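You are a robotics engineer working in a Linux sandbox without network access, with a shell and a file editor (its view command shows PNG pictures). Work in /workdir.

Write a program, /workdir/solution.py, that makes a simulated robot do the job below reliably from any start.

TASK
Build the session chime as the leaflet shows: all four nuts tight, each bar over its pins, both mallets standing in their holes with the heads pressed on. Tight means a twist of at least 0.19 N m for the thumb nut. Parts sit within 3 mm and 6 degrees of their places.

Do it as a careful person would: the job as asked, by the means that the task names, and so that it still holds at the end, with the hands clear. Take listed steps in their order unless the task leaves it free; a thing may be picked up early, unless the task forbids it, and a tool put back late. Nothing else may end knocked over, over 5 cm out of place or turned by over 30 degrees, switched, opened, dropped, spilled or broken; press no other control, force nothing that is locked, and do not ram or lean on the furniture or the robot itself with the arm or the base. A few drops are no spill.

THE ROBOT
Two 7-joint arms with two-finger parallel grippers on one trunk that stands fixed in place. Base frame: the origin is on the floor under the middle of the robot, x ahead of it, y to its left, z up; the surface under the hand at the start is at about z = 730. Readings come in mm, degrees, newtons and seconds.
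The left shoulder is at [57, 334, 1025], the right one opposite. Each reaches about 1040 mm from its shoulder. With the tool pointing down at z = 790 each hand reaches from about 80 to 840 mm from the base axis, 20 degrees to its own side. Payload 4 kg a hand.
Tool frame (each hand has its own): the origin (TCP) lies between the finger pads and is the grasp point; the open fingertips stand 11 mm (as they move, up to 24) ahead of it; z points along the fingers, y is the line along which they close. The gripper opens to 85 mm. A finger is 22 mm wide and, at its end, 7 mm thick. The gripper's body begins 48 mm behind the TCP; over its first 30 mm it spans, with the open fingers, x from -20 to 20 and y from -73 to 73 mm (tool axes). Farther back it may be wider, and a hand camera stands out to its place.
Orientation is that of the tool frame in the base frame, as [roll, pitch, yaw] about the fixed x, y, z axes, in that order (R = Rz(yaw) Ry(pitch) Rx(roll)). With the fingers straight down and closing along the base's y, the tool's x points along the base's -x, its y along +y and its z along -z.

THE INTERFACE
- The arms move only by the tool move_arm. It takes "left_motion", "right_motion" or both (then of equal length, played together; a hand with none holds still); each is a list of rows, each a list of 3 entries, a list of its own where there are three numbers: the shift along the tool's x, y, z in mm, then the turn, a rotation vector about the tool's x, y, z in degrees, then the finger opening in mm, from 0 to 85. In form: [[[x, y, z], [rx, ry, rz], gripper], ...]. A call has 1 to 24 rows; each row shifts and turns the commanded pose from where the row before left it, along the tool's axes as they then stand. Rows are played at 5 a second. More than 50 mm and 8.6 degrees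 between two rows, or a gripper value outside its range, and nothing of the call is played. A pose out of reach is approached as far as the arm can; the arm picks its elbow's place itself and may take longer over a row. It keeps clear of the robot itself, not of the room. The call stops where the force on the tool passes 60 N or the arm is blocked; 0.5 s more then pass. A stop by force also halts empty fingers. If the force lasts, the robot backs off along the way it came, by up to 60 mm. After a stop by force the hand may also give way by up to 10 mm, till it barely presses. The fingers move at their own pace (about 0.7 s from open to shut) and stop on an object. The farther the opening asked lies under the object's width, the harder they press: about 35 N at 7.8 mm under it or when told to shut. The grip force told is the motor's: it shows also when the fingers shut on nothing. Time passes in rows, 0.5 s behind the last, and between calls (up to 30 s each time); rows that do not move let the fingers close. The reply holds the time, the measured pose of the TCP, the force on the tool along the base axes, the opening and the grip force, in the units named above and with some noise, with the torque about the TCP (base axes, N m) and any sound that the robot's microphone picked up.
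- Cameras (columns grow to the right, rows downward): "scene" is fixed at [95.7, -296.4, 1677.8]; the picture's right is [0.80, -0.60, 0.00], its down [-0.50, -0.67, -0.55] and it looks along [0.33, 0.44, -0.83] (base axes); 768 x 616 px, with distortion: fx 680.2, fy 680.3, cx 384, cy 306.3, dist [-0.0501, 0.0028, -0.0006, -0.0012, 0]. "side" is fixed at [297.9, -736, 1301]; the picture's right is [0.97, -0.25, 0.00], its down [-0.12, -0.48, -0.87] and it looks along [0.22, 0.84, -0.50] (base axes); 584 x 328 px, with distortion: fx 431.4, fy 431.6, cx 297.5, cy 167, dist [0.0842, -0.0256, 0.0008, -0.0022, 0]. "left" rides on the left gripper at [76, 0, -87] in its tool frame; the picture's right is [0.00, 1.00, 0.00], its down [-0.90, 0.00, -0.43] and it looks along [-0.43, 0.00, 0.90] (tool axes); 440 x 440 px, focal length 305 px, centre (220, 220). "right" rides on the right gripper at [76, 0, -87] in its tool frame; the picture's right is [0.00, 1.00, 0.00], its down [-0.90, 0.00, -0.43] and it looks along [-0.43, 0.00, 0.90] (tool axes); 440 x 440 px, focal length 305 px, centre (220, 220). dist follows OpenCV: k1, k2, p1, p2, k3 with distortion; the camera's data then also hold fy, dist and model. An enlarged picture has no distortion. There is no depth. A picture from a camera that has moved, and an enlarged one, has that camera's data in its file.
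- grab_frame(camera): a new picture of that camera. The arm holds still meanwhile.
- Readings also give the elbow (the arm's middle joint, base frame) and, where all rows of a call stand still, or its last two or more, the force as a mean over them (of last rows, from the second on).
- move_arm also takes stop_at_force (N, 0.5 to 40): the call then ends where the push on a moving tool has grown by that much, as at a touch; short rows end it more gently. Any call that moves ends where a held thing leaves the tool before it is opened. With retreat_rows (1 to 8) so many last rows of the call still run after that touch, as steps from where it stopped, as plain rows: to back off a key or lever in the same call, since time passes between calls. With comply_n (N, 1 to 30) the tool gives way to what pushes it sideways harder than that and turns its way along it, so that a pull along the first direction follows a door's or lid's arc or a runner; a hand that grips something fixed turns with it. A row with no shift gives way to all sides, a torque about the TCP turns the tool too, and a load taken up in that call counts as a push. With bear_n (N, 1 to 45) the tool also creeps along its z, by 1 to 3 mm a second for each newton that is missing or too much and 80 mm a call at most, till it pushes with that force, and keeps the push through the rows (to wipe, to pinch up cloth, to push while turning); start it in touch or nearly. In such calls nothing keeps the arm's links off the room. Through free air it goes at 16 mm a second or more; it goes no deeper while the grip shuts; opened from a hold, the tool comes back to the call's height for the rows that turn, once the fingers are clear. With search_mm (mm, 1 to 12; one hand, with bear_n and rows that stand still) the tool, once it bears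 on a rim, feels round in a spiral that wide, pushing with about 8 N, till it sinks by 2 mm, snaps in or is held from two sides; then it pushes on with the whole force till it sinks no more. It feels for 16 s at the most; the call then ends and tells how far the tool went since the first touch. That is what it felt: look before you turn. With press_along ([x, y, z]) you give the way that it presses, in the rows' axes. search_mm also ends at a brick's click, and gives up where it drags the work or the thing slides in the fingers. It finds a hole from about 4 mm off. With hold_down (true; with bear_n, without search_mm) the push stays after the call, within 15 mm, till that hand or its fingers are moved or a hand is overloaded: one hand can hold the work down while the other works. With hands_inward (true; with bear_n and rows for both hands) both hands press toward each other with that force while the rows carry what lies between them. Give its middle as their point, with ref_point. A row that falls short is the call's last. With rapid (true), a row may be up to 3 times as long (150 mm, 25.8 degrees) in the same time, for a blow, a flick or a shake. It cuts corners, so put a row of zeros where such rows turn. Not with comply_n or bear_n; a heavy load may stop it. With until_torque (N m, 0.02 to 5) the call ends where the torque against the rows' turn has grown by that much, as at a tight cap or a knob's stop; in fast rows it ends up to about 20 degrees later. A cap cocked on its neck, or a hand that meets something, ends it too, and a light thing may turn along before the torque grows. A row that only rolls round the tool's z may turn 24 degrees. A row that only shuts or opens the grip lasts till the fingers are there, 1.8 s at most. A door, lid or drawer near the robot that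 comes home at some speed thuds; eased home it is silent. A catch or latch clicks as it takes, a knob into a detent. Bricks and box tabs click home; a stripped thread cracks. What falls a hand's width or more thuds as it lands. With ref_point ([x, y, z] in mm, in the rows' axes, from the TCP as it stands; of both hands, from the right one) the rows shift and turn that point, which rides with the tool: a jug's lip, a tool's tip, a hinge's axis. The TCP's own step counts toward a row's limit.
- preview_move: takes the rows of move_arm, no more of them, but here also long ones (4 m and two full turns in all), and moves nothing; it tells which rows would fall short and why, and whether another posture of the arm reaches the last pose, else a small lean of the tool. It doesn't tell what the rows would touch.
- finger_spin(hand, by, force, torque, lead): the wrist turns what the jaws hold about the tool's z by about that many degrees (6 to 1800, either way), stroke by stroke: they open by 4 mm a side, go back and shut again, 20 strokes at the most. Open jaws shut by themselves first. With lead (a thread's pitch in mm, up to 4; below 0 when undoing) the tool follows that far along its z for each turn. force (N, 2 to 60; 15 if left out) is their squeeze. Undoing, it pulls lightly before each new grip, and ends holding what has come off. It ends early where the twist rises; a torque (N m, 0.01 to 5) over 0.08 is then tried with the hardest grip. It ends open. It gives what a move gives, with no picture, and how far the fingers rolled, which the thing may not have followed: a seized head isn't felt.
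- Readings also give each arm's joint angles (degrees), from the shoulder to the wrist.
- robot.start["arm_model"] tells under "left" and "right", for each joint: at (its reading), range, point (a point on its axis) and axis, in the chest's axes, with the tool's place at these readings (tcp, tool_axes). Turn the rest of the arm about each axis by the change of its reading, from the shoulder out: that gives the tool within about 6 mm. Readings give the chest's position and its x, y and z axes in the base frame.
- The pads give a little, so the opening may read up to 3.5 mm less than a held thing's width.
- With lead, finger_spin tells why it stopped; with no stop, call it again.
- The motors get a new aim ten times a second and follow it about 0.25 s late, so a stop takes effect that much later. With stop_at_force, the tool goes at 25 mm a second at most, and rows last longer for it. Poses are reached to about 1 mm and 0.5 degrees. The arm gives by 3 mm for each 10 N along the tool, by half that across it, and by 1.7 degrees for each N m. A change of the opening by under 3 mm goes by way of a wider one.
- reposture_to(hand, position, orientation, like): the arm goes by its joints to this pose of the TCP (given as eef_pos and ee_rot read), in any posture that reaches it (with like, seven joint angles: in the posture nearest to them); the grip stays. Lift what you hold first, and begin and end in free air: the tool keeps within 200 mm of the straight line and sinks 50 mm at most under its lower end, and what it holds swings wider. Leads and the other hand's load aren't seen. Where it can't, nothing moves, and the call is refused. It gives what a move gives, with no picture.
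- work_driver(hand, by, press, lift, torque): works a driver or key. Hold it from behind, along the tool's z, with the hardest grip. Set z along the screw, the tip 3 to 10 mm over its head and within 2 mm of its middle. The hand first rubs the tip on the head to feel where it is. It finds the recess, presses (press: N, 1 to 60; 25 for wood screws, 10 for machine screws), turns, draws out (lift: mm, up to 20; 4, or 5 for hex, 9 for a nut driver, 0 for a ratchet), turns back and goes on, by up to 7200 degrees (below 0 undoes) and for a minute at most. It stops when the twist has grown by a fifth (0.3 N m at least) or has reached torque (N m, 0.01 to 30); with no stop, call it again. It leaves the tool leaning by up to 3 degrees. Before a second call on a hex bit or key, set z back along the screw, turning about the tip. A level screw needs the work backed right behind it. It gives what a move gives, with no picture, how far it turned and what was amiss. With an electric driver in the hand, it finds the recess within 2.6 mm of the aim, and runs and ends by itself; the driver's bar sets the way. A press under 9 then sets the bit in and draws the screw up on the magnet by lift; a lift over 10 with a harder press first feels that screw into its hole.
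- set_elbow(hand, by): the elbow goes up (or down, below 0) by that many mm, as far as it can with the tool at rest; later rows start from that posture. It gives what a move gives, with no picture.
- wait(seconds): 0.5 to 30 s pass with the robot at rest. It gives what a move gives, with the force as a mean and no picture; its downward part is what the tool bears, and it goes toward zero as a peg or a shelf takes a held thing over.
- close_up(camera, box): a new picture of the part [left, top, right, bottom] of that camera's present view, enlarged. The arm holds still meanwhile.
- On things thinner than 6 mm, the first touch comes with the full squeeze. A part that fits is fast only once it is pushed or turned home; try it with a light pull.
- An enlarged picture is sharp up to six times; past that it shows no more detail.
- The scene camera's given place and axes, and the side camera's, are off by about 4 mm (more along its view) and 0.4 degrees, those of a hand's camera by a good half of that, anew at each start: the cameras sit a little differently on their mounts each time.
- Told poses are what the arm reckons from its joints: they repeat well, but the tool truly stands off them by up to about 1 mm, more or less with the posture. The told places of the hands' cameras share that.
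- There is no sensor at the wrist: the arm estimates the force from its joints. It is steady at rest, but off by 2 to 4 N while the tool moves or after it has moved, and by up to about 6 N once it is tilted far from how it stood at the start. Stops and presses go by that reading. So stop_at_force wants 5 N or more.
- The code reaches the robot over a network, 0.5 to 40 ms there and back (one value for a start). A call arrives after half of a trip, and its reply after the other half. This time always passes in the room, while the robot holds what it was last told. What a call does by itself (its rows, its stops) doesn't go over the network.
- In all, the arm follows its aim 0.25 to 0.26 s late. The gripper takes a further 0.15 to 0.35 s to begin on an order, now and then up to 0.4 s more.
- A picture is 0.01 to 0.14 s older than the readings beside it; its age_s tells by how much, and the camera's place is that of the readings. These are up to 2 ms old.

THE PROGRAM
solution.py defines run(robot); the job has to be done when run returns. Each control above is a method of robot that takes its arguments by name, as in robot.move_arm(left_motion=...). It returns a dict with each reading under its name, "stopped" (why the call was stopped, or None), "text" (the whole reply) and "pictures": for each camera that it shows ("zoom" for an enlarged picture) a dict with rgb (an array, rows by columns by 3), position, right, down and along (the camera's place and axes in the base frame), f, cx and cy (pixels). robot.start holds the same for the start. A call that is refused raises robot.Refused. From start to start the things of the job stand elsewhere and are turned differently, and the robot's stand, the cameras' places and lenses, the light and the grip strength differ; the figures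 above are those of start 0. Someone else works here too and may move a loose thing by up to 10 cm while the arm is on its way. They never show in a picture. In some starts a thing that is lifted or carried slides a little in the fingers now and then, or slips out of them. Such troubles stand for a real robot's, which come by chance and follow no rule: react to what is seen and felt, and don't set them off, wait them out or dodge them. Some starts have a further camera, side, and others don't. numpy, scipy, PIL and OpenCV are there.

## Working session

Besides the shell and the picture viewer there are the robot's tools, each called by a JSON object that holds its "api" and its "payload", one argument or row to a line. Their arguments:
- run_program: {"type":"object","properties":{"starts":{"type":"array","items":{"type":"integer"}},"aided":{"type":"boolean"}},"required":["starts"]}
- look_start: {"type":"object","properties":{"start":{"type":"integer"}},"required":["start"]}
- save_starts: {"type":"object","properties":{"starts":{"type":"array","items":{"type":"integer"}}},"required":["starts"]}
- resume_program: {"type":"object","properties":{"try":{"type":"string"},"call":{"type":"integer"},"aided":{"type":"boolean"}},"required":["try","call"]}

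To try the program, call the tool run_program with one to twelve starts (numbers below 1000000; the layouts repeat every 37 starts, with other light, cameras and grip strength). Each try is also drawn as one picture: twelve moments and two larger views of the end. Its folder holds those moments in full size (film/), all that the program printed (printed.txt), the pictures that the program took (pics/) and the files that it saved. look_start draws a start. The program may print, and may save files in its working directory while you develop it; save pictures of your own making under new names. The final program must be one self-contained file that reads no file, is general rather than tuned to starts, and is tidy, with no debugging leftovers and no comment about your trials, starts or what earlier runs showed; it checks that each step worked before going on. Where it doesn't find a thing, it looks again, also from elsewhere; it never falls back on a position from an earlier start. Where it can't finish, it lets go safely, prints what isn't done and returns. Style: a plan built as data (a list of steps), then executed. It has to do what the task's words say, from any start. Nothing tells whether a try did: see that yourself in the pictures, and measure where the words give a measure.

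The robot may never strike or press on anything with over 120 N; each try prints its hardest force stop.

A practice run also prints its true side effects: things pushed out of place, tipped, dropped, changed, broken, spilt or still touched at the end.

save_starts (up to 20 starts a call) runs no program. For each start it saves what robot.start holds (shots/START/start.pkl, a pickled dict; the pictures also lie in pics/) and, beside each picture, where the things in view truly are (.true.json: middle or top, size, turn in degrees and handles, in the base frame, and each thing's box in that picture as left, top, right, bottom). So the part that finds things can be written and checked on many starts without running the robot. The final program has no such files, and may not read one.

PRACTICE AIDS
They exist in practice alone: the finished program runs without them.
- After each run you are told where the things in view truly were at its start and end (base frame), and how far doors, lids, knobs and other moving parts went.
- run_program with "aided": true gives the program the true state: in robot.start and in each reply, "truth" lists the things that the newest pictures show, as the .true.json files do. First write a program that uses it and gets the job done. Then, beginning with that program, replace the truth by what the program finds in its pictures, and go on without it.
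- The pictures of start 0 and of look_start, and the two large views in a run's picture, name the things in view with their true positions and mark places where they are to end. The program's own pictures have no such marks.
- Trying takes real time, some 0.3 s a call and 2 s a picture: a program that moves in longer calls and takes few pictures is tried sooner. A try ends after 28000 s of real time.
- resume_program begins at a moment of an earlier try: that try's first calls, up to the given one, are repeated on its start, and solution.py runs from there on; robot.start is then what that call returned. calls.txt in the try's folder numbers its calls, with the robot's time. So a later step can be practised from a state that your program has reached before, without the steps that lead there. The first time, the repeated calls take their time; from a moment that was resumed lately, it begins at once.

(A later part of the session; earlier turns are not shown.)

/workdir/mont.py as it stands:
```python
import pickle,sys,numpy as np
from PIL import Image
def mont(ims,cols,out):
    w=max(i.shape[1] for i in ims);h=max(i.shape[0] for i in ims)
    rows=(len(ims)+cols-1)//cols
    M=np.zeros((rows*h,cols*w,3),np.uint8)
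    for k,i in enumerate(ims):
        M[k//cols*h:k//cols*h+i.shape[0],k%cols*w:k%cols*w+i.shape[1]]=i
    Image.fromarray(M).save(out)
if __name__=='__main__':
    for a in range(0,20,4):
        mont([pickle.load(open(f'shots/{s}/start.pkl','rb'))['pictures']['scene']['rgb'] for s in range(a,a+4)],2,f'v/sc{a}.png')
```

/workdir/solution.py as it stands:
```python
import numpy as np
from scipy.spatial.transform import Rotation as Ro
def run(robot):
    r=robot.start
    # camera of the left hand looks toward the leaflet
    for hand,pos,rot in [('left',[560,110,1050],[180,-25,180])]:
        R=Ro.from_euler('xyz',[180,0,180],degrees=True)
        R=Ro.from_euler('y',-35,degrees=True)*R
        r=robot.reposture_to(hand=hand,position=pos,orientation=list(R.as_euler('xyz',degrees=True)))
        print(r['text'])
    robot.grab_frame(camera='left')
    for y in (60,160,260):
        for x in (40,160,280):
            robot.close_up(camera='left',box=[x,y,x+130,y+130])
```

{"api": "run_program", "payload": {
  "starts": [0]
}}

```text
start 0: the program ran to its end; ended at 3 s after 11 calls; force stops 0; side effects: none; picture: runs/003_start0/film.png
truly, at the start (base frame, mm): sound box middle [383.0, 40.0, 758.0], turned -102.0 degrees; pin rail middle [666.0, 42.0, 743.0], turned -92.0 degrees; pin rail middle [716.0, 136.0, 743.0], turned -93.0 degrees; red bar middle [462.0, 362.0, 747.0], turned 4.0 degrees; orange bar middle [587.0, 370.0, 747.0], turned 4.0 degrees; yellow bar middle [378.0, 357.0, 747.0], turned 4.0 degrees; green bar middle [629.0, 373.0, 747.0], turned 4.0 degrees; blue bar middle [504.0, 365.0, 747.0], turned 4.0 degrees; purple bar middle [420.0, 359.0, 747.0], turned 4.0 degrees; pink bar middle [551.0, 104.0, 733.0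], turned 151.0 degrees; mallet stick middle [621.0, -163.0, 809.0], turned 78.0 degrees; mallet stick middle [670.0, -174.0, 809.0], turned 78.0 degrees; thumb nut middle [539.0, -206.0, 737.0], turned 94.0 degrees; thumb nut middle [555.0, -115.0, 737.0], turned 7.0 degrees; thumb nut middle [411.0, -203.0, 737.0], turned -123.0 degrees; thumb nut middle [616.0, -37.0, 737.0], turned -112.0 degrees
truly, at the end (base frame, mm): sound box middle [383.0, 40.0, 758.0], turned -102.0 degrees; pin rail middle [666.0, 42.0, 743.0], turned -92.0 degrees; pin rail middle [716.0, 136.0, 743.0], turned -93.0 degrees; red bar middle [462.0, 362.0, 747.0], turned 4.0 degrees; orange bar middle [587.0, 370.0, 747.0], turned 4.0 degrees; yellow bar middle [378.0, 357.0, 747.0], turned 4.0 degrees; green bar middle [629.0, 373.0, 747.0], turned 4.0 degrees; blue bar middle [504.0, 365.0, 747.0], turned 4.0 degrees; purple bar middle [420.0, 359.0, 747.0], turned 4.0 degrees; pink bar middle [551.0, 104.0, 733.0], turned 151.0 degrees; mallet stick middle [621.0, -163.0, 809.0], turned 78.0 degrees; mallet stick middle [670.0, -174.0, 809.0], turned 78.0 degrees; thumb nut middle [539.0, -206.0, 737.0], turned 94.0 degrees; thumb nut middle [555.0, -115.0, 737.0], turned 7.0 degrees; thumb nut middle [411.0, -203.0, 737.0], turned -123.0 degrees; thumb nut middle [616.0, -37.0, 737.0], turned -112.0 degrees
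time_s: 2.8
left_eef_pos: [559.6, 110.1, 1050.5]
left_ee_rot: [179.8, 34.9, 179.9]
left_ft_force: [2.5, 0.6, 0.7]
left_moment: [0.04, 0.54, -0.07]
left_grip_width: 85.3
left_grasp_force: 0.1
left_joint angles: [2.1, 19.3, -42.8, 98.7, 49.2, 48.6, 112.0]
left_elbow: [195.0, 332.1, 1423.0]
right_eef_pos: [520.3, -156.4, 1038.5]
right_ee_rot: [-180.0, 0.0, 180.0]
right_ft_force: [0.4, -0.3, 0.1]
right_moment: [-0.01, 0.02, 0.14]
right_grip_width: 85.3
right_grasp_force: 0.1
right_joint angles: [-2.6, 31.1, -40.7, 73.5, 19.9, 82.4, 143.5]
right_elbow: [273.3, -347.1, 1387.0]
chest position: [-0.1, 0.2, 1024.8]
chest axes: [[1.0, 0.0, 0.0], [0.0, 1.0, 0.0], [0.0, 0.0, 1.0]]
```

View /workdir/runs/003_start0/pics/002_left.png

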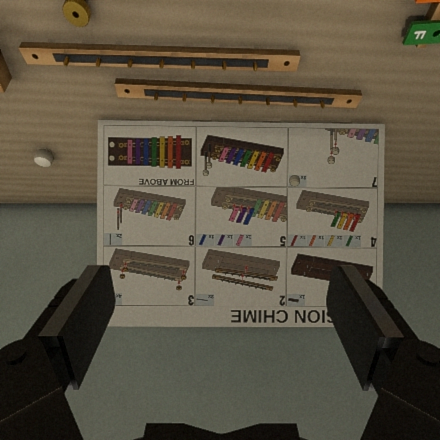

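```bash
cd /workdir; ls runs/003_start0/pics; cat > m2.py <<'E'
import sys,numpy as np
from PIL import Image
from mont import mont
out=sys.argv[1];cols=int(sys.argv[2])
mont([np.array(Image.open(f).convert('RGB')) for f in sys.argv[3:]],cols,out)
E
python3 m2.py v/a.png 3 runs/003_start0/pics/*zoom.png
```

```text
000_left.json
000_left.png
000_right.json
000_right.png
000_scene.json
000_scene.png
000_side.json
000_side.png
002_left.json
002_left.png
003_zoom.json
003_zoom.png
004_zoom.json
004_zoom.png
005_zoom.json
005_zoom.png
006_zoom.json
006_zoom.png
007_zoom.json
007_zoom.png
008_zoom.json
008_zoom.png
009_zoom.json
009_zoom.png
010_zoom.json
010_zoom.png
011_zoom.json
011_zoom.png
```

View /workdir/v/a.png

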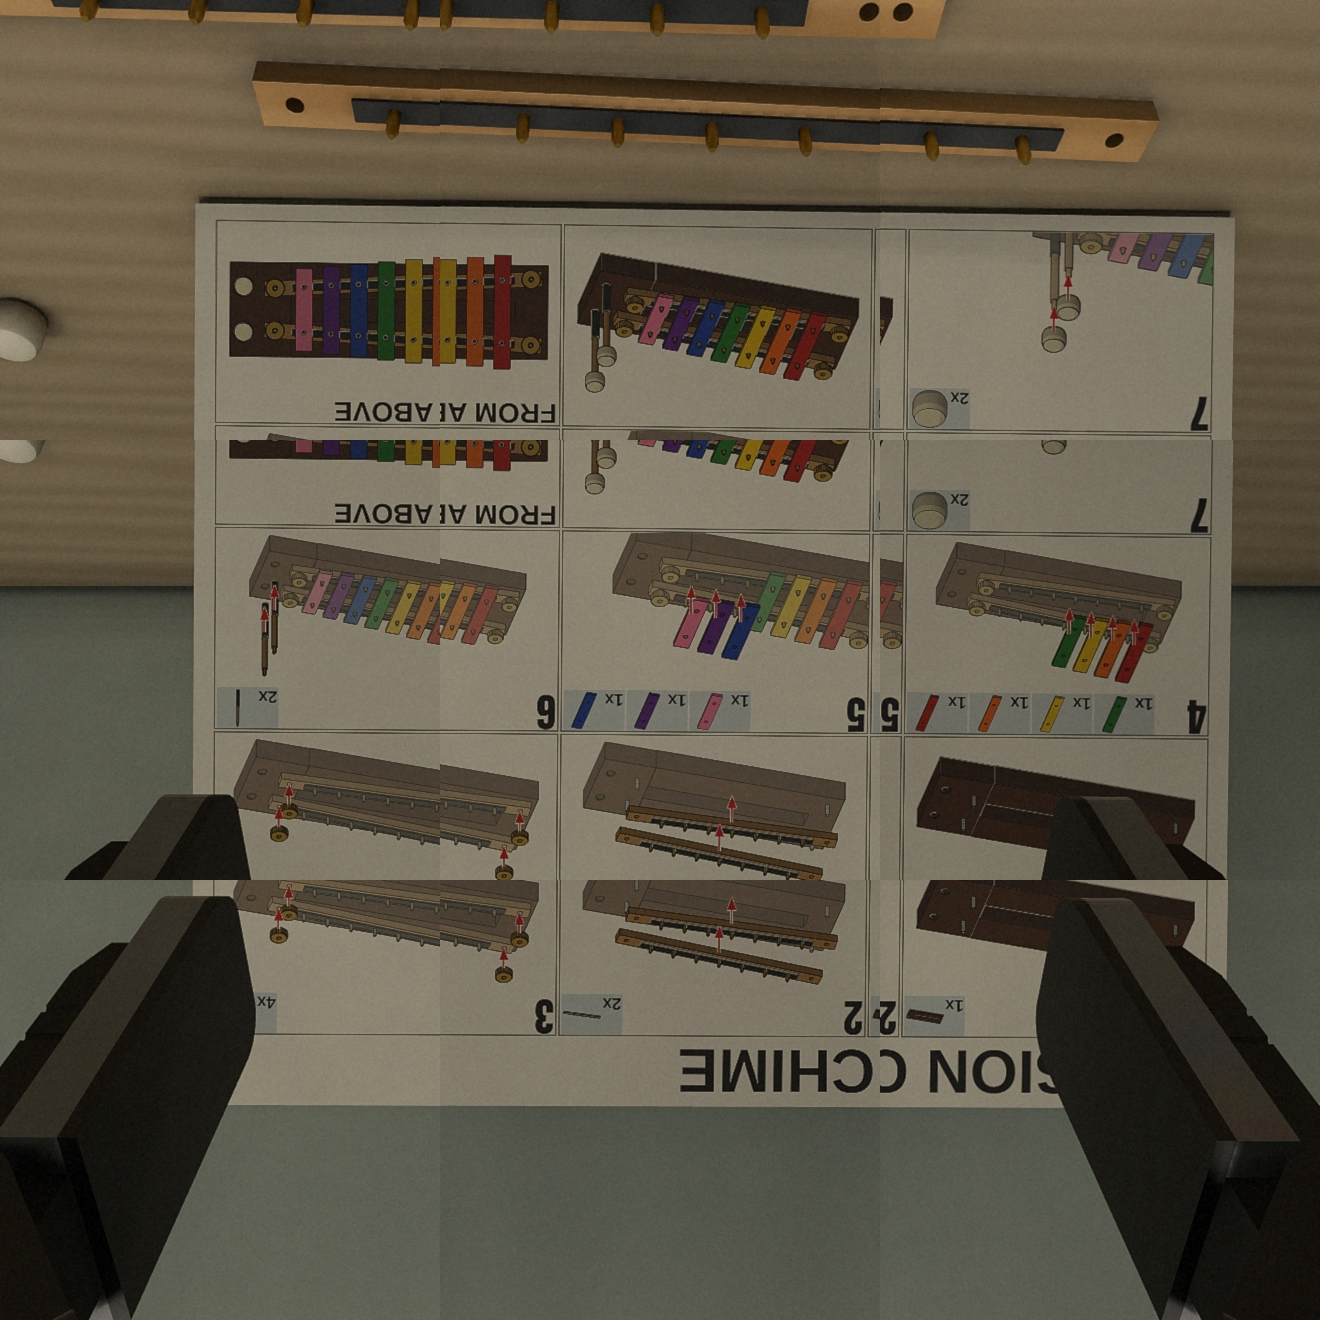

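```bash
cd /workdir
cat > exp0.py <<'E'
import numpy as np, time, pickle
from scipy.spatial.transform import Rotation as Ro
def down(yaw): return Ro.from_euler('xyz',[180,0,yaw],degrees=True)
class A:
    def __init__(s,robot,h):
        s.r=robot;s.h=h;s.read(robot.start)
    def read(s,r):
        s.p=np.array(r[s.h+'_eef_pos']);s.R=Ro.from_euler('xyz',r[s.h+'_ee_rot'],degrees=True);s.last=r
    def go(s,p,R,g=85,**kw):
        p=np.array(p,float);rv=(s.R.inv()*R).as_rotvec()
        n=int(max(1,np.ceil(np.linalg.norm(p-s.p)/45),np.ceil(np.degrees(np.linalg.norm(rv))/8.3)))
        rows=[];Rc=s.R
        for i in range(n):
            rows.append([list(Rc.inv().apply((p-s.p)/n)),list(np.degrees(rv)/n),g]);Rc=Rc*Ro.from_rotvec(rv/n)
        t=time.time()
        r=s.r.move_arm(**{s.h+'_motion':rows},**kw);s.read(r)
        print(s.h,n,'t',r['time_s'],'real %.1f'%(time.time()-t),list(r['pictures']),'err',np.round(s.p-p,2),np.round(np.degrees((R.inv()*s.R).as_rotvec()),2),r['stopped'],r[s.h+'_joint angles'],r[s.h+'_ft_force'])
        return r
def zoom(robot,h,P,half):
    p=robot.grab_frame(camera=h)['pictures'][h] if False else None
def proj(a,P):
    c=a.p+a.R.apply([76,0,-87]);d=np.array(P)-c
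    r=a.R.apply([0,1,0]);dn=a.R.apply([-.9025,0,-.4308]);al=a.R.apply([-.4308,0,.9025])
    return 220+305*d@r/(d@al),220+305*d@dn/(d@al)
def look(robot,a,P,half):
    u,v=proj(a,P);u=int(np.clip(u,half,440-half));v=int(np.clip(v,half,440-half))
    t=time.time()
    r=robot.close_up(camera=a.h,box=[u-half,v-half,u+half,v+half]);print('zoom real %.1f'%(time.time()-t));return r
def run(robot):
    L=A(robot,'left');R=A(robot,'right')
    r=R.go([420,-200,900],down(180));print(r['text'])
    R.go([420,-200,900],down(180))
    R.go([420,-200,830],down(180))
    look(robot,R,[411,-203,740],40)
    R.go([400,-110,860],down(180))
    look(robot,R,[360,-100,760],130)
    R.go([530,-60,830],down(180))
    look(robot,R,[525,-30,740],70)
    R.go([560,-170,960],down(180))
    look(robot,R,[645,-168,820],110)
    look(robot,R,[621,-163,880],37)
    R.go([480,-300,1000],down(180))
    L.go([420,180,860],down(180))
    look(robot,L,[410,180,760],130)
    L.go([660,150,840],down(180))
    look(robot,L,[670,160,745],110)
    L.go([570,110,840],down(180))
    look(robot,L,[551,104,735],130)
E
cp exp0.py solution.py
```

```text
(no output)
```

{"api": "run_program", "payload": {
  "starts": [0],
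  "aided": true
}}

```text
start 0: the program ran to its end; ended at 15 s after 18 calls; force stops 0; side effects: none; picture: runs/004_start0/film.png
truly, at the start (base frame, mm): sound box middle [383.0, 40.0, 758.0], turned -102.0 degrees; pin rail middle [666.0, 42.0, 743.0], turned -92.0 degrees; pin rail middle [716.0, 136.0, 743.0], turned -93.0 degrees; red bar middle [462.0, 362.0, 747.0], turned 4.0 degrees; orange bar middle [587.0, 370.0, 747.0], turned 4.0 degrees; yellow bar middle [378.0, 357.0, 747.0], turned 4.0 degrees; green bar middle [629.0, 373.0, 747.0], turned 4.0 degrees; blue bar middle [504.0, 365.0, 747.0], turned 4.0 degrees; purple bar middle [420.0, 359.0, 747.0], turned 4.0 degrees; pink bar middle [551.0, 104.0, 733.0], turned 151.0 degrees; mallet stick middle [621.0, -163.0, 809.0], turned 78.0 degrees; mallet stick middle [670.0, -174.0, 809.0], turned 78.0 degrees; thumb nut middle [539.0, -206.0, 737.0], turned 94.0 degrees; thumb nut middle [555.0, -115.0, 737.0], turned 7.0 degrees; thumb nut middle [411.0, -203.0, 737.0], turned -123.0 degrees; thumb nut middle [616.0, -37.0, 737.0], turned -112.0 degrees
truly, at the end (base frame, mm): sound box middle [383.0, 40.0, 758.0], turned -102.0 degrees; pin rail middle [666.0, 42.0, 743.0], turned -92.0 degrees; pin rail middle [716.0, 136.0, 743.0], turned -93.0 degrees; red bar middle [462.0, 362.0, 747.0], turned 4.0 degrees; orange bar middle [587.0, 370.0, 747.0], turned 4.0 degrees; yellow bar middle [378.0, 357.0, 747.0], turned 4.0 degrees; green bar middle [629.0, 373.0, 747.0], turned 4.0 degrees; blue bar middle [504.0, 365.0, 747.0], turned 4.0 degrees; purple bar middle [420.0, 359.0, 747.0], turned 4.0 degrees; pink bar middle [551.0, 104.0, 733.0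], turned 151.0 degrees; mallet stick middle [621.0, -163.0, 809.0], turned 78.0 degrees; mallet stick middle [670.0, -174.0, 809.0], turned 78.0 degrees; thumb nut middle [539.0, -206.0, 737.0], turned 94.0 degrees; thumb nut middle [555.0, -115.0, 737.0], turned 7.0 degrees; thumb nut middle [411.0, -203.0, 737.0], turned -123.0 degrees; thumb nut middle [616.0, -37.0, 737.0], turned -112.0 degrees
right 4 t 1.4 real 1.0 [] err [-0.5 -0.5  0.1] [ 0.  -0.1  0.1] None [-9.9, 26.2, -40.5, 110.2, 21.7, 51.2, 138.3] [0.7, -0.2, 0.7]
time_s: 1.4
left_eef_pos: [459.0, 291.6, 1068.9]
left_ee_rot: [-179.9, 0.0, -179.9]
left_ft_force: [0.4, -0.2, 0.4]
left_moment: [0.05, 0.07, -0.05]
left_grip_width: 85.3
left_grasp_force: 0.1
left_joint angles: [-39.1, 24.6, -66.7, 86.4, 22.6, 83.9, 151.8]
left_elbow: [186.0, 444.0, 1410.1]
right_eef_pos: [419.5, -200.5, 900.1]
right_ee_rot: [-180.0, 0.1, 179.9]
right_ft_force: [0.7, -0.2, 0.7]
right_moment: [0.06, -0.01, 0.22]
right_grip_width: 85.3
right_grasp_force: 0.0
right_joint angles: [-9.9, 26.2, -40.5, 110.2, 21.7, 51.2, 138.3]
right_elbow: [238.0, -368.0, 1404.0]
right joints allow a turn about the tool's z of: [360.0, -90.0]
chest position: [-0.1, 0.2, 1024.8]
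chest axes: [[1.0, 0.0, 0.0], [0.0, 1.0, 0.0], [0.0, 0.0, 1.0]]
right 1 t 2.1 real 0.6 [] err [0.  0.6 0.5] [ 0.  -0.   0.1] None [-9.8, 26.3, -40.6, 110.0, 21.7, 51.5, 138.3] [0.8, -0.7, 0.6]
right 2 t 3.0 real 0.6 [] err [-0.7  0.2 -0.4] [ 0.1  0.1 -0. ] None [-5.0, 33.6, -34.8, 115.1, 29.3, 40.3, 131.7] [0.8, -0.3, 1.1]
zoom real 0.7
right 3 t 4.1 real 1.1 [] err [ 0.3 -0.1  0.4] [ 0.2 -0.1  0.1] None [7.1, 32.5, -36.9, 109.0, 26.3, 47.2, 121.8] [1.6, -0.5, -0.6]
zoom real 0.7
right 4 t 6.2 real 1.6 [] err [-0.2 -0.1  0.2] [-0.4 -0.1 -0.4] None [11.6, 48.4, -32.7, 82.7, 28.5, 57.0, 129.4] [1.1, 0.5, -1.1]
zoom real 1.3
right 4 t 8.3 real 1.9 [] err [ 0.7  1.6 -1.4] [-0.   0.1  0.2] None [-2.6, 38.6, -37.5, 75.7, 23.4, 73.4, 144.3] [0.5, 1.1, -0.7]
zoom real 0.6
zoom real 0.4
right 4 t 9.7 real 1.2 [] err [-1.3  0.3  0.6] [-0.1 -0.1  0.2] None [-26.0, 23.0, -42.5, 92.9, 16.2, 70.3, 160.1] [1.8, 1.6, -1.3]
left 6 t 11.4 real 1.5 [] err [-0.2 -0.9 -0.1] [-0.1  0.1 -0.2] None [-12.8, 36.7, -52.2, 111.4, 37.5, 50.9, 120.6] [1.2, -1.6, 0.6]
zoom real 1.2
left 6 t 13.3 real 1.8 [] err [-0.1 -0.8  0.3] [ 0.   0.2 -0. ] None [-0.8, 61.2, -45.5, 58.5, 40.4, 74.3, 141.5] [0.9, -0.6, 0.0]
zoom real 0.7
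left 3 t 14.5 real 0.7 [] err [0.1 1.3 0.1] [ 0.  -0.4  0.2] None [-0.1, 53.1, -46.0, 79.0, 39.9, 64.2, 128.7] [2.3, -1.9, 0.1]
zoom real 0.6
```

```bash
cd /workdir; python3 m2.py v/a.png 4 runs/004_start0/pics/*zoom.png; cat runs/004_start0/pics/*zoom.json | head -c 900
```

```text
{"position": [344.4, -199.5, 917.5], "right": [0.0016, 1.0, -0.001], "down": [0.9031, -0.0011, 0.4295], "along": [0.4295, -0.0017, -0.9031], "f": 1677.0, "cx": 247.5, "cy": 357.5, "age_s": 0.128}{"position": [325.0, -109.4, 947.9], "right": [0.0024, 1.0, -0.0032], "down": [0.9017, -0.0009, 0.4322], "along": [0.4322, -0.0039, -0.9017], "f": 516.0, "cx": 191.2, "cy": 357.1, "age_s": 0.115}{"position": [454.8, -61.0, 918.1], "right": [-0.0065, 1.0, 0.0072], "down": [0.9019, 0.0028, 0.4319], "along": [0.4318, 0.0093, -0.9019], "f": 958.3, "cx": 72.3, "cy": 282.9, "age_s": 0.123}{"position": [485.5, -167.8, 1046.5], "right": [0.0054, 1.0, -0.0004], "down": [0.9031, -0.0047, 0.4295], "along": [0.4295, -0.0026, -0.9031], "f": 609.8, "cx": 220.0, "cy": 114.0, "age_s": 0.13}{"position": [485.6, -167.8, 1046.5], "right": [0.0054, 1.0, -0.0004], "down": [0.9031, -0.0047, 0.4295], "along": [0.4295, 
```

View /workdir/v/a.png

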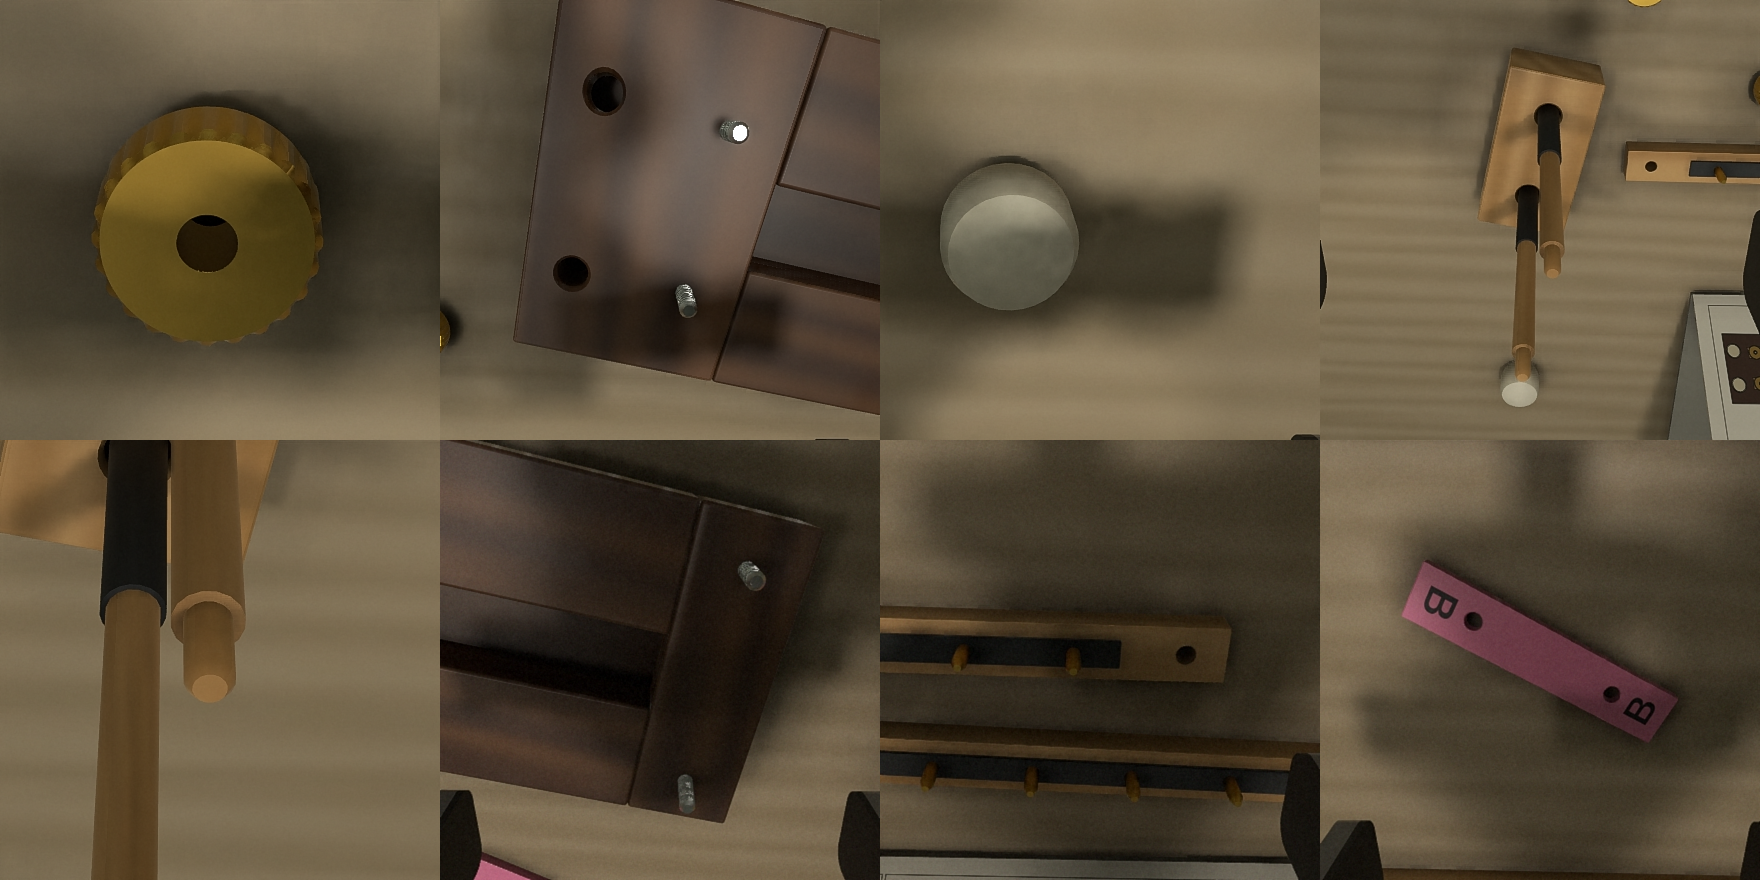

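```bash
cd /workdir; cat > solution.py <<'E'
import numpy as np, time
from scipy.spatial.transform import Rotation as Ro
def run(robot):
    def show(tag,r):
        print(tag,r['time_s'],r['left_eef_pos'],r['left_ee_rot'],r['left_ft_force'],r['left_grip_width'],r['left_grasp_force'],r['stopped'])
    def mv(tag,rows,**k):
        r=robot.move_arm(left_motion=rows,**k);show(tag,r);return r
    Z=[0,0,0]
    show('start',robot.start)
    mv('big',[[[-20,30,40],[0,0,-8],85]]*5)
    for i in range(4): mv('zero',[[Z,Z,85]])
    show('wait',robot.wait(seconds=1))
    for i in range(4): mv('x.3',[[[.3,0,0],Z,85]])
    for i in range(4): mv('x-.3',[[[-.3,0,0],Z,85]])
    for i in range(3): mv('y1',[[[0,1,0],Z,85]])
    for i in range(3): mv('y-1',[[[0,-1,0],Z,85],[Z,Z,85],[Z,Z,85]])
    for i in range(4): mv('rz.2',[[Z,[0,0,.2],85]])
    for i in range(4): mv('rz-.2',[[Z,[0,0,-.2],85]])
    for i in range(3): mv('z10',[[[0,0,10],Z,85]])
    for i in range(3): mv('z-10',[[[0,0,-10],Z,85]])
    for i in range(2): mv('z30',[[[0,0,10],Z,85]]*3+[[Z,Z,85]]*2);mv('z-30',[[[0,0,-10],Z,85]]*3+[[Z,Z,85]]*2)
    r=robot.preview_move(left_motion=[[[-500,0,0],Z,85]]);print(r['text'],list(r))
    r=robot.preview_move(left_motion=[[Z,[0,0,170],85]]);print(r['text'])
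    r=robot.preview_move(left_motion=[[Z,[0,0,-170],85]]);print(r['text'])
    for g in (85,50,25,0):
        mv('g',[[Z,Z,g]])
        robot.grab_frame(camera='left')
    r=robot.close_up(camera='left',box=[150,220,290,360])
    mv('g',[[Z,Z,30]])
    r=robot.close_up(camera='left',box=[150,220,290,360])
    t=time.time();a=np.random.rand(1000,1000);a@a;print('cpu',time.time()-t)
    import cv2,scipy,os;print(cv2.__version__,scipy.__version__,os.getcwd(),os.cpu_count())
E
```

```text
(no output)
```

{"api": "run_program", "payload": {
  "starts": [0],
  "aided": true
}}

```text
start 0: the program crashed; ended at 0 s after 1 calls; force stops 0; side effects: none; picture: runs/005_start0/film.png
truly, at the start (base frame, mm): sound box middle [383.0, 40.0, 758.0], turned -102.0 degrees; pin rail middle [666.0, 42.0, 743.0], turned -92.0 degrees; pin rail middle [716.0, 136.0, 743.0], turned -93.0 degrees; red bar middle [462.0, 362.0, 747.0], turned 4.0 degrees; orange bar middle [587.0, 370.0, 747.0], turned 4.0 degrees; yellow bar middle [378.0, 357.0, 747.0], turned 4.0 degrees; green bar middle [629.0, 373.0, 747.0], turned 4.0 degrees; blue bar middle [504.0, 365.0, 747.0], turned 4.0 degrees; purple bar middle [420.0, 359.0, 747.0], turned 4.0 degrees; pink bar middle [551.0, 104.0, 733.0], turned 151.0 degrees; mallet stick middle [621.0, -163.0, 809.0], turned 78.0 degrees; mallet stick middle [670.0, -174.0, 809.0], turned 78.0 degrees; thumb nut middle [539.0, -206.0, 737.0], turned 94.0 degrees; thumb nut middle [555.0, -115.0, 737.0], turned 7.0 degrees; thumb nut middle [411.0, -203.0, 737.0], turned -123.0 degrees; thumb nut middle [616.0, -37.0, 737.0], turned -112.0 degrees
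truly, at the end (base frame, mm): sound box middle [383.0, 40.0, 758.0], turned -102.0 degrees; pin rail middle [666.0, 42.0, 743.0], turned -92.0 degrees; pin rail middle [716.0, 136.0, 743.0], turned -93.0 degrees; red bar middle [462.0, 362.0, 747.0], turned 4.0 degrees; orange bar middle [587.0, 370.0, 747.0], turned 4.0 degrees; yellow bar middle [378.0, 357.0, 747.0], turned 4.0 degrees; green bar middle [629.0, 373.0, 747.0], turned 4.0 degrees; blue bar middle [504.0, 365.0, 747.0], turned 4.0 degrees; purple bar middle [420.0, 359.0, 747.0], turned 4.0 degrees; pink bar middle [551.0, 104.0, 733.0], turned 151.0 degrees; mallet stick middle [621.0, -163.0, 809.0], turned 78.0 degrees; mallet stick middle [670.0, -174.0, 809.0], turned 78.0 degrees; thumb nut middle [539.0, -206.0, 737.0], turned 94.0 degrees; thumb nut middle [555.0, -115.0, 737.0], turned 7.0 degrees; thumb nut middle [411.0, -203.0, 737.0], turned -123.0 degrees; thumb nut middle [616.0, -37.0, 737.0], turned -112.0 degrees
start 0.0 [459.0, 291.5, 1068.9] [-180.0, 0.0, -179.9] [0.0, 0.0, 0.0] 85.3 0.1 None
Traceback (most recent call last):
  File "solution.py", line 10, in run
    mv('big',[[[-20,30,40],[0,0,-8],85]]*5)
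    ~~^^^^^^^^^^^^^^^^^^^^^^^^^^^^^^^^^^^^^
  File "solution.py", line 7, in mv
    r=robot.move_arm(left_motion=rows,**k);show(tag,r);return r
Refused: row 1 steps farther than a row can; nothing moved
```

```bash
cd /workdir; sed -i 's/\[-20,30,40\]/[-20,-20,25]/' solution.py
```

```text
(no output)
```

{"api": "run_program", "payload": {
  "starts": [0],
  "aided": true
}}

```text
start 0: the program ran to its end; ended at 39 s after 52 calls; force stops 0; side effects: none; picture: runs/006_start0/film.png
truly, at the start (base frame, mm): sound box middle [383.0, 40.0, 758.0], turned -102.0 degrees; pin rail middle [666.0, 42.0, 743.0], turned -92.0 degrees; pin rail middle [716.0, 136.0, 743.0], turned -93.0 degrees; red bar middle [462.0, 362.0, 747.0], turned 4.0 degrees; orange bar middle [587.0, 370.0, 747.0], turned 4.0 degrees; yellow bar middle [378.0, 357.0, 747.0], turned 4.0 degrees; green bar middle [629.0, 373.0, 747.0], turned 4.0 degrees; blue bar middle [504.0, 365.0, 747.0], turned 4.0 degrees; purple bar middle [420.0, 359.0, 747.0], turned 4.0 degrees; pink bar middle [551.0, 104.0, 733.0], turned 151.0 degrees; mallet stick middle [621.0, -163.0, 809.0], turned 78.0 degrees; mallet stick middle [670.0, -174.0, 809.0], turned 78.0 degrees; thumb nut middle [539.0, -206.0, 737.0], turned 94.0 degrees; thumb nut middle [555.0, -115.0, 737.0], turned 7.0 degrees; thumb nut middle [411.0, -203.0, 737.0], turned -123.0 degrees; thumb nut middle [616.0, -37.0, 737.0], turned -112.0 degrees
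truly, at the end (base frame, mm): sound box middle [383.0, 40.0, 758.0], turned -102.0 degrees; pin rail middle [666.0, 42.0, 743.0], turned -92.0 degrees; pin rail middle [716.0, 136.0, 743.0], turned -93.0 degrees; red bar middle [462.0, 362.0, 747.0], turned 4.0 degrees; orange bar middle [587.0, 370.0, 747.0], turned 4.0 degrees; yellow bar middle [378.0, 357.0, 747.0], turned 4.0 degrees; green bar middle [629.0, 373.0, 747.0], turned 4.0 degrees; blue bar middle [504.0, 365.0, 747.0], turned 4.0 degrees; purple bar middle [420.0, 359.0, 747.0], turned 4.0 degrees; pink bar middle [551.0, 104.0, 733.0], turned 151.0 degrees; mallet stick middle [621.0, -163.0, 809.0], turned 78.0 degrees; mallet stick middle [670.0, -174.0, 809.0], turned 78.0 degrees; thumb nut middle [539.0, -206.0, 737.0], turned 94.0 degrees; thumb nut middle [555.0, -115.0, 737.0], turned 7.0 degrees; thumb nut middle [411.0, -203.0, 737.0], turned -123.0 degrees; thumb nut middle [616.0, -37.0, 737.0], turned -112.0 degrees
] [180.0, 0.0, -139.8] [2.3, -0.7, -0.5] 85.3 0.2 None
rz.2 18.0 [580.5, 224.2, 944.2] [180.0, 0.0, -139.8] [2.5, -0.6, -0.5] 85.3 0.0 None
rz.2 18.7 [580.5, 224.2, 944.3] [-180.0, 0.1, -140.3] [2.4, -0.7, -0.6] 85.3 0.0 None
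rz.2 19.4 [580.5, 224.1, 944.1] [-180.0, 0.0, -140.3] [2.5, -0.8, -0.5] 85.3 0.0 None
rz.2 20.1 [580.5, 224.2, 944.3] [180.0, 0.1, -140.8] [2.5, -0.8, -0.6] 85.3 0.0 None
rz-.2 20.9 [580.4, 224.0, 944.0] [-180.0, 0.0, -140.3] [1.9, -0.7, -0.7] 85.3 0.1 None
rz-.2 21.6 [580.5, 224.2, 944.2] [-180.0, 0.0, -140.3] [2.1, -0.8, -0.6] 85.3 0.0 None
rz-.2 22.3 [580.5, 224.2, 944.2] [-180.0, 0.0, -140.3] [2.0, -1.0, -0.6] 85.3 0.2 None
rz-.2 23.0 [580.5, 224.0, 944.1] [180.0, 0.0, -139.8] [2.0, -0.9, -0.3] 85.3 0.0 None
z10 23.7 [580.4, 223.8, 934.2] [-180.0, 0.0, -139.9] [1.9, -0.6, 1.7] 85.3 0.0 None
z10 24.5 [580.6, 224.1, 923.9] [-180.0, 0.0, -139.8] [1.8, 0.0, 1.6] 85.3 0.0 None
z10 25.2 [580.4, 224.4, 913.6] [179.9, 0.0, -139.8] [1.7, -0.2, 0.7] 85.3 0.0 None
z-10 25.9 [580.3, 224.3, 924.0] [-180.0, 0.1, -139.8] [1.0, -0.9, -1.9] 85.3 0.0 None
z-10 26.6 [580.2, 224.1, 934.5] [-180.0, 0.1, -139.8] [0.4, -0.6, -2.3] 85.3 0.1 None
z-10 27.4 [579.9, 223.9, 944.6] [-180.0, 0.0, -139.8] [1.0, -0.4, -1.4] 85.3 0.0 None
z30 28.9 [580.1, 224.5, 913.6] [-180.0, 0.0, -139.8] [0.4, -1.4, 1.7] 85.3 0.1 None
z-30 30.4 [580.4, 224.0, 943.9] [-180.0, 0.0, -139.8] [1.0, -1.1, -0.7] 85.3 0.0 None
z30 31.9 [580.3, 223.9, 914.1] [-180.0, 0.0, -139.8] [1.9, -0.8, 1.9] 85.3 0.0 None
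z-30 33.4 [580.5, 224.3, 943.9] [-180.0, 0.0, -139.8] [1.7, -1.3, 0.2] 85.3 0.0 None
left hand would fall short: row 1 (row 1: joint 4 at its end (1 is at the shoulder); short by 267.0 mm and 0.0 degrees; no clear posture reaches the last pose from here) ['stopped', 'text', 'left hand would fall short', 'truth', 'pictures']
left hand would fall short: row 1 (row 1: joint 6, 7 at its end (1 is at the shoulder); short by 1.0 mm and 72.0 degrees; another posture of the arm reaches the last pose)
every row is in reach
g 34.2 [580.4, 224.3, 943.7] [-180.0, 0.0, -139.8] [2.0, -1.4, 0.4] 85.3 0.1 None
g 35.6 [580.4, 224.4, 943.7] [-180.0, 0.0, -139.8] [2.0, -1.5, 0.4] 50.4 0.1 None
g 36.9 [580.4, 224.3, 943.7] [-180.0, 0.0, -139.8] [1.9, -1.3, 0.6] 25.2 0.1 None
g 38.1 [580.4, 224.4, 943.7] [-180.0, 0.0, -139.8] [1.7, -1.2, 0.6] 0.0 24.9 None
g 39.5 [580.4, 224.4, 943.7] [-180.0, 0.0, -139.8] [1.5, -1.1, 0.6] 29.9 0.0 None
cpu 0.0370333194732666
4.12.0 1.16.1 /workdir/runs/006_start0 2
```

View /workdir/v/a.png

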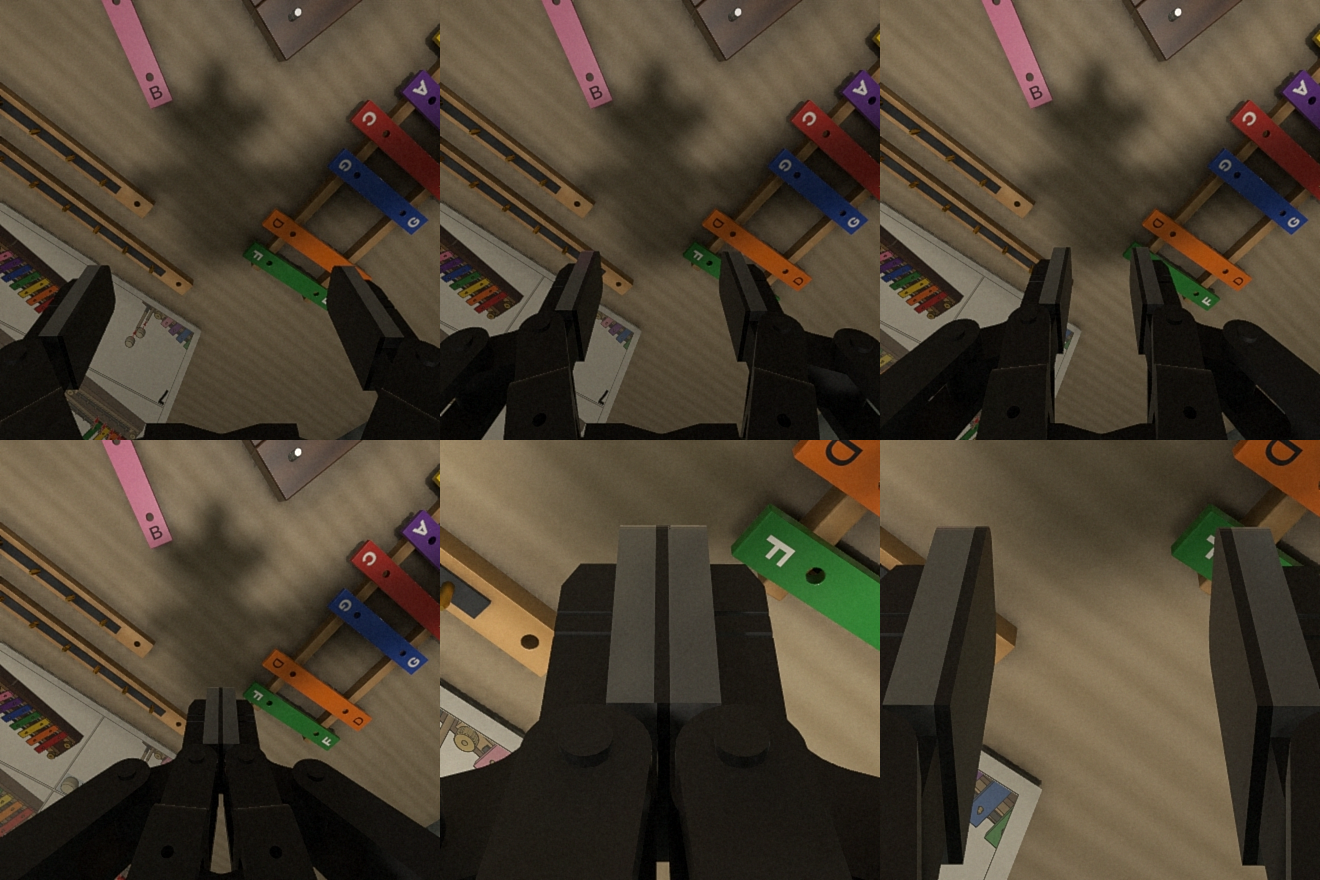

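```bash
cd /workdir; cat > solution.py <<'E'
import numpy as np, time
def run(robot):
    f=open('log.txt','w')
    def show(tag,r):
        print(tag,r['left_eef_pos'],r['left_ee_rot'],r['left_joint angles'],file=f,flush=True)
    def mv(tag,rows,**k):
        r=robot.move_arm(left_motion=rows,**k);show(tag,r);return r
    Z=[0,0,0]
    show('start',robot.start)
    mv('big',[[[-20,-20,25],Z,85]]*5+[[Z,Z,85]]*3)
    for i in range(14): mv('x.2',[[[.2,0,0],Z,85]])
    for i in range(14): mv('x-.2',[[[-.2,0,0],Z,85]])
    for i in range(10): mv('rz.1',[[Z,[0,0,.1],85]])
    for i in range(10): mv('rz-.1',[[Z,[0,0,-.1],85]])
    for i in range(6): mv('jog x.2',[[[4,0,0],Z,85],[[-3.8,0,0],Z,85],[Z,Z,85]])
    for i in range(6): mv('jog rz.1',[[Z,[0,0,3],85],[Z,[0,0,-2.9],85],[Z,Z,85]])
    for i in range(6): mv('ref rz.1',[[Z,[0,0,.1],85]],ref_point=[100,0,0])
    for i in range(6): mv('comply rz.1',[[[0,0,.1],[0,0,.1],85]],comply_n=20)
    for i in range(6): mv('stop rz.1',[[[.2,0,0],[0,0,.1],85]],stop_at_force=20)
E
```

```text
(no output)
```

{"api": "run_program", "payload": {
  "starts": [0],
  "aided": true
}}

```text
start 0: the program ran to its end; ended at 63 s after 79 calls; force stops 0; side effects: none; picture: runs/007_start0/film.png
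truly, at the start (base frame, mm): sound box middle [383.0, 40.0, 758.0], turned -102.0 degrees; pin rail middle [666.0, 42.0, 743.0], turned -92.0 degrees; pin rail middle [716.0, 136.0, 743.0], turned -93.0 degrees; red bar middle [462.0, 362.0, 747.0], turned 4.0 degrees; orange bar middle [587.0, 370.0, 747.0], turned 4.0 degrees; yellow bar middle [378.0, 357.0, 747.0], turned 4.0 degrees; green bar middle [629.0, 373.0, 747.0], turned 4.0 degrees; blue bar middle [504.0, 365.0, 747.0], turned 4.0 degrees; purple bar middle [420.0, 359.0, 747.0], turned 4.0 degrees; pink bar middle [551.0, 104.0, 733.0], turned 151.0 degrees; mallet stick middle [621.0, -163.0, 809.0], turned 78.0 degrees; mallet stick middle [670.0, -174.0, 809.0], turned 78.0 degrees; thumb nut middle [539.0, -206.0, 737.0], turned 94.0 degrees; thumb nut middle [555.0, -115.0, 737.0], turned 7.0 degrees; thumb nut middle [411.0, -203.0, 737.0], turned -123.0 degrees; thumb nut middle [616.0, -37.0, 737.0], turned -112.0 degrees
truly, at the end (base frame, mm): sound box middle [383.0, 40.0, 758.0], turned -102.0 degrees; pin rail middle [666.0, 42.0, 743.0], turned -92.0 degrees; pin rail middle [716.0, 136.0, 743.0], turned -93.0 degrees; red bar middle [462.0, 362.0, 747.0], turned 4.0 degrees; orange bar middle [587.0, 370.0, 747.0], turned 4.0 degrees; yellow bar middle [378.0, 357.0, 747.0], turned 4.0 degrees; green bar middle [629.0, 373.0, 747.0], turned 4.0 degrees; blue bar middle [504.0, 365.0, 747.0], turned 4.0 degrees; purple bar middle [420.0, 359.0, 747.0], turned 4.0 degrees; pink bar middle [551.0, 104.0, 733.0], turned 151.0 degrees; mallet stick middle [621.0, -163.0, 809.0], turned 78.0 degrees; mallet stick middle [670.0, -174.0, 809.0], turned 78.0 degrees; thumb nut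 middle [539.0, -206.0, 737.0], turned 94.0 degrees; thumb nut middle [555.0, -115.0, 737.0], turned 7.0 degrees; thumb nut middle [411.0, -203.0, 737.0], turned -123.0 degrees; thumb nut middle [616.0, -37.0, 737.0], turned -112.0 degrees
```

```bash
cd /workdir; cut -d'[' -f1-3 runs/007_start0/log.txt | tr -d '[],' | awk '{printf "%s | ", $0; if (NR%2==0) print ""}'
```

```text
start 459.0 291.5 1068.9 -180.0 0.0 -179.9  | big 558.9 191.1 943.7 -180.0 0.0 -179.8  | 
x.2 558.9 191.1 943.9 -180.0 0.0 -179.9  | x.2 558.9 191.1 943.8 -180.0 0.0 -179.9  | 
x.2 558.9 191.1 943.8 -180.0 0.0 -179.9  | x.2 558.9 191.1 943.8 -180.0 0.0 -179.9  | 
x.2 558.3 191.8 943.7 -180.0 0.0 -179.8  | x.2 558.2 191.7 943.7 -180.0 0.0 -179.8  | 
x.2 558.2 191.7 943.7 -180.0 0.0 -179.8  | x.2 558.2 191.7 943.7 -180.0 0.0 -179.8  | 
x.2 558.2 191.7 943.7 -180.0 0.0 -179.8  | x.2 557.5 190.8 943.4 -180.0 0.0 -179.9  | 
x.2 556.9 191.7 943.8 -180.0 0.0 -179.8  | x.2 556.9 191.6 943.8 -180.0 0.0 -179.8  | 
x.2 556.9 191.6 943.7 -180.0 0.0 -179.8  | x.2 556.9 191.6 943.7 -180.0 0.0 -179.8  | 
x-.2 556.9 191.6 943.7 -180.0 0.0 -179.8  | x-.2 556.9 191.6 943.7 -180.0 0.0 -179.8  | 
x-.2 556.9 191.6 943.7 -180.0 0.0 -179.8  | x-.2 556.9 191.6 943.7 -180.0 0.0 -179.8  | 
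x-.2 557.4 191.2 943.7 -180.0 -0.1 -179.9  | x-.2 557.4 191.4 944.0 -180.0 0.0 -179.8  | 
x-.2 557.4 191.4 944.0 -180.0 0.0 -179.8  | x-.2 558.6 191.8 944.0 -180.0 0.0 -179.9  | 
x-.2 558.1 191.6 944.2 -180.0 0.0 -179.8  | x-.2 558.1 191.6 944.2 -180.0 0.0 -179.8  | 
x-.2 558.1 191.6 944.2 -180.0 0.0 -179.8  | x-.2 558.9 190.7 944.4 -180.0 0.0 -179.9  | 
x-.2 559.0 190.8 944.4 -180.0 0.0 -179.8  | x-.2 559.5 191.8 944.3 -180.0 0.0 -179.8  | 
rz.1 559.5 191.6 944.1 -180.0 0.0 -179.8  | rz.1 559.5 191.6 944.2 -180.0 0.0 -179.8  | 
rz.1 559.5 191.7 944.3 -180.0 0.0 179.7  | rz.1 559.5 191.6 944.1 -180.0 0.0 179.7  | 
rz.1 559.5 191.6 944.2 -180.0 0.0 179.7  | rz.1 559.5 191.6 944.2 -180.0 0.0 179.7  | 
rz.1 559.5 191.6 944.2 -180.0 0.0 179.7  | rz.1 559.5 191.7 944.3 180.0 0.0 179.2  | 
rz.1 559.4 191.6 944.1 180.0 0.0 179.2  | rz.1 559.5 191.6 944.2 180.0 0.0 179.2  | 
rz-.1 559.5 191.6 944.2 180.0 0.0 179.2  | rz-.1 559.5 191.6 944.2 180.0 0.0 179.2  | 
rz-.1 559.5 191.6 944.2 180.0 0.0 179.2  | rz-.1 559.4 191.6 944.1 180.0 0.0 179.7  | 
rz-.1 559.5 191.7 944.3 180.0 0.0 179.7  | rz-.1 559.5 191.7 944.2 180.0 0.0 179.7  | 
rz-.1 559.5 191.7 944.2 180.0 0.0 179.7  | rz-.1 559.5 191.7 944.2 180.0 0.0 179.7  | 
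rz-.1 559.4 191.6 944.1 180.0 0.0 -179.9  | rz-.1 559.5 191.7 944.2 180.0 0.0 -179.8  | 
jog x.2 559.5 191.3 944.2 180.0 0.0 -179.9  | jog x.2 559.0 191.1 943.8 180.0 0.0 -179.9  | 
jog x.2 557.9 191.4 943.5 180.0 0.0 -179.9  | jog x.2 558.5 191.3 944.4 180.0 0.0 -179.9  | 
jog x.2 558.3 190.9 943.9 180.0 0.0 -179.9  | jog x.2 557.5 191.7 943.7 180.0 0.0 -179.8  | 
jog rz.1 558.0 191.0 944.0 -180.0 0.0 179.9  | jog rz.1 558.2 191.3 944.1 -180.0 0.0 180.0  | 
jog rz.1 558.2 191.4 944.2 180.0 0.0 179.6  | jog rz.1 558.2 191.4 944.5 180.0 0.0 179.8  | 
jog rz.1 558.3 191.5 943.7 180.0 0.0 179.8  | jog rz.1 558.5 191.4 943.8 180.0 0.1 179.5  | 
ref rz.1 558.6 191.4 943.8 180.0 0.1 179.5  | ref rz.1 558.6 191.4 943.8 180.0 0.1 179.5  | 
ref rz.1 558.6 191.4 943.8 180.0 0.1 179.5  | ref rz.1 557.6 190.5 943.9 -180.0 0.1 179.0  | 
ref rz.1 557.7 190.5 943.7 -180.0 0.0 179.0  | ref rz.1 557.7 190.5 943.7 -180.0 0.0 179.0  | 
comply rz.1 557.7 190.5 943.8 -180.0 0.1 179.0  | comply rz.1 557.7 190.5 943.8 -180.0 0.0 179.0  | 
comply rz.1 557.7 190.6 943.8 -180.0 0.0 178.5  | comply rz.1 557.7 190.6 943.7 -180.0 0.0 178.5  | 
comply rz.1 557.7 190.6 943.8 -180.0 0.1 178.5  | comply rz.1 557.7 190.6 943.8 -180.0 0.0 178.5  | 
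stop rz.1 557.7 190.6 943.8 -180.0 0.0 178.5  | stop rz.1 557.7 190.6 943.8 -180.0 0.0 178.0  | 
stop rz.1 557.7 190.6 943.7 -180.0 0.0 178.0  | stop rz.1 557.7 190.6 943.8 -180.0 0.0 178.0  | 
stop rz.1 557.7 190.6 943.8 -180.0 0.0 178.0  | stop rz.1 557.0 190.5 943.6 -180.0 0.1 178.0  | 
```

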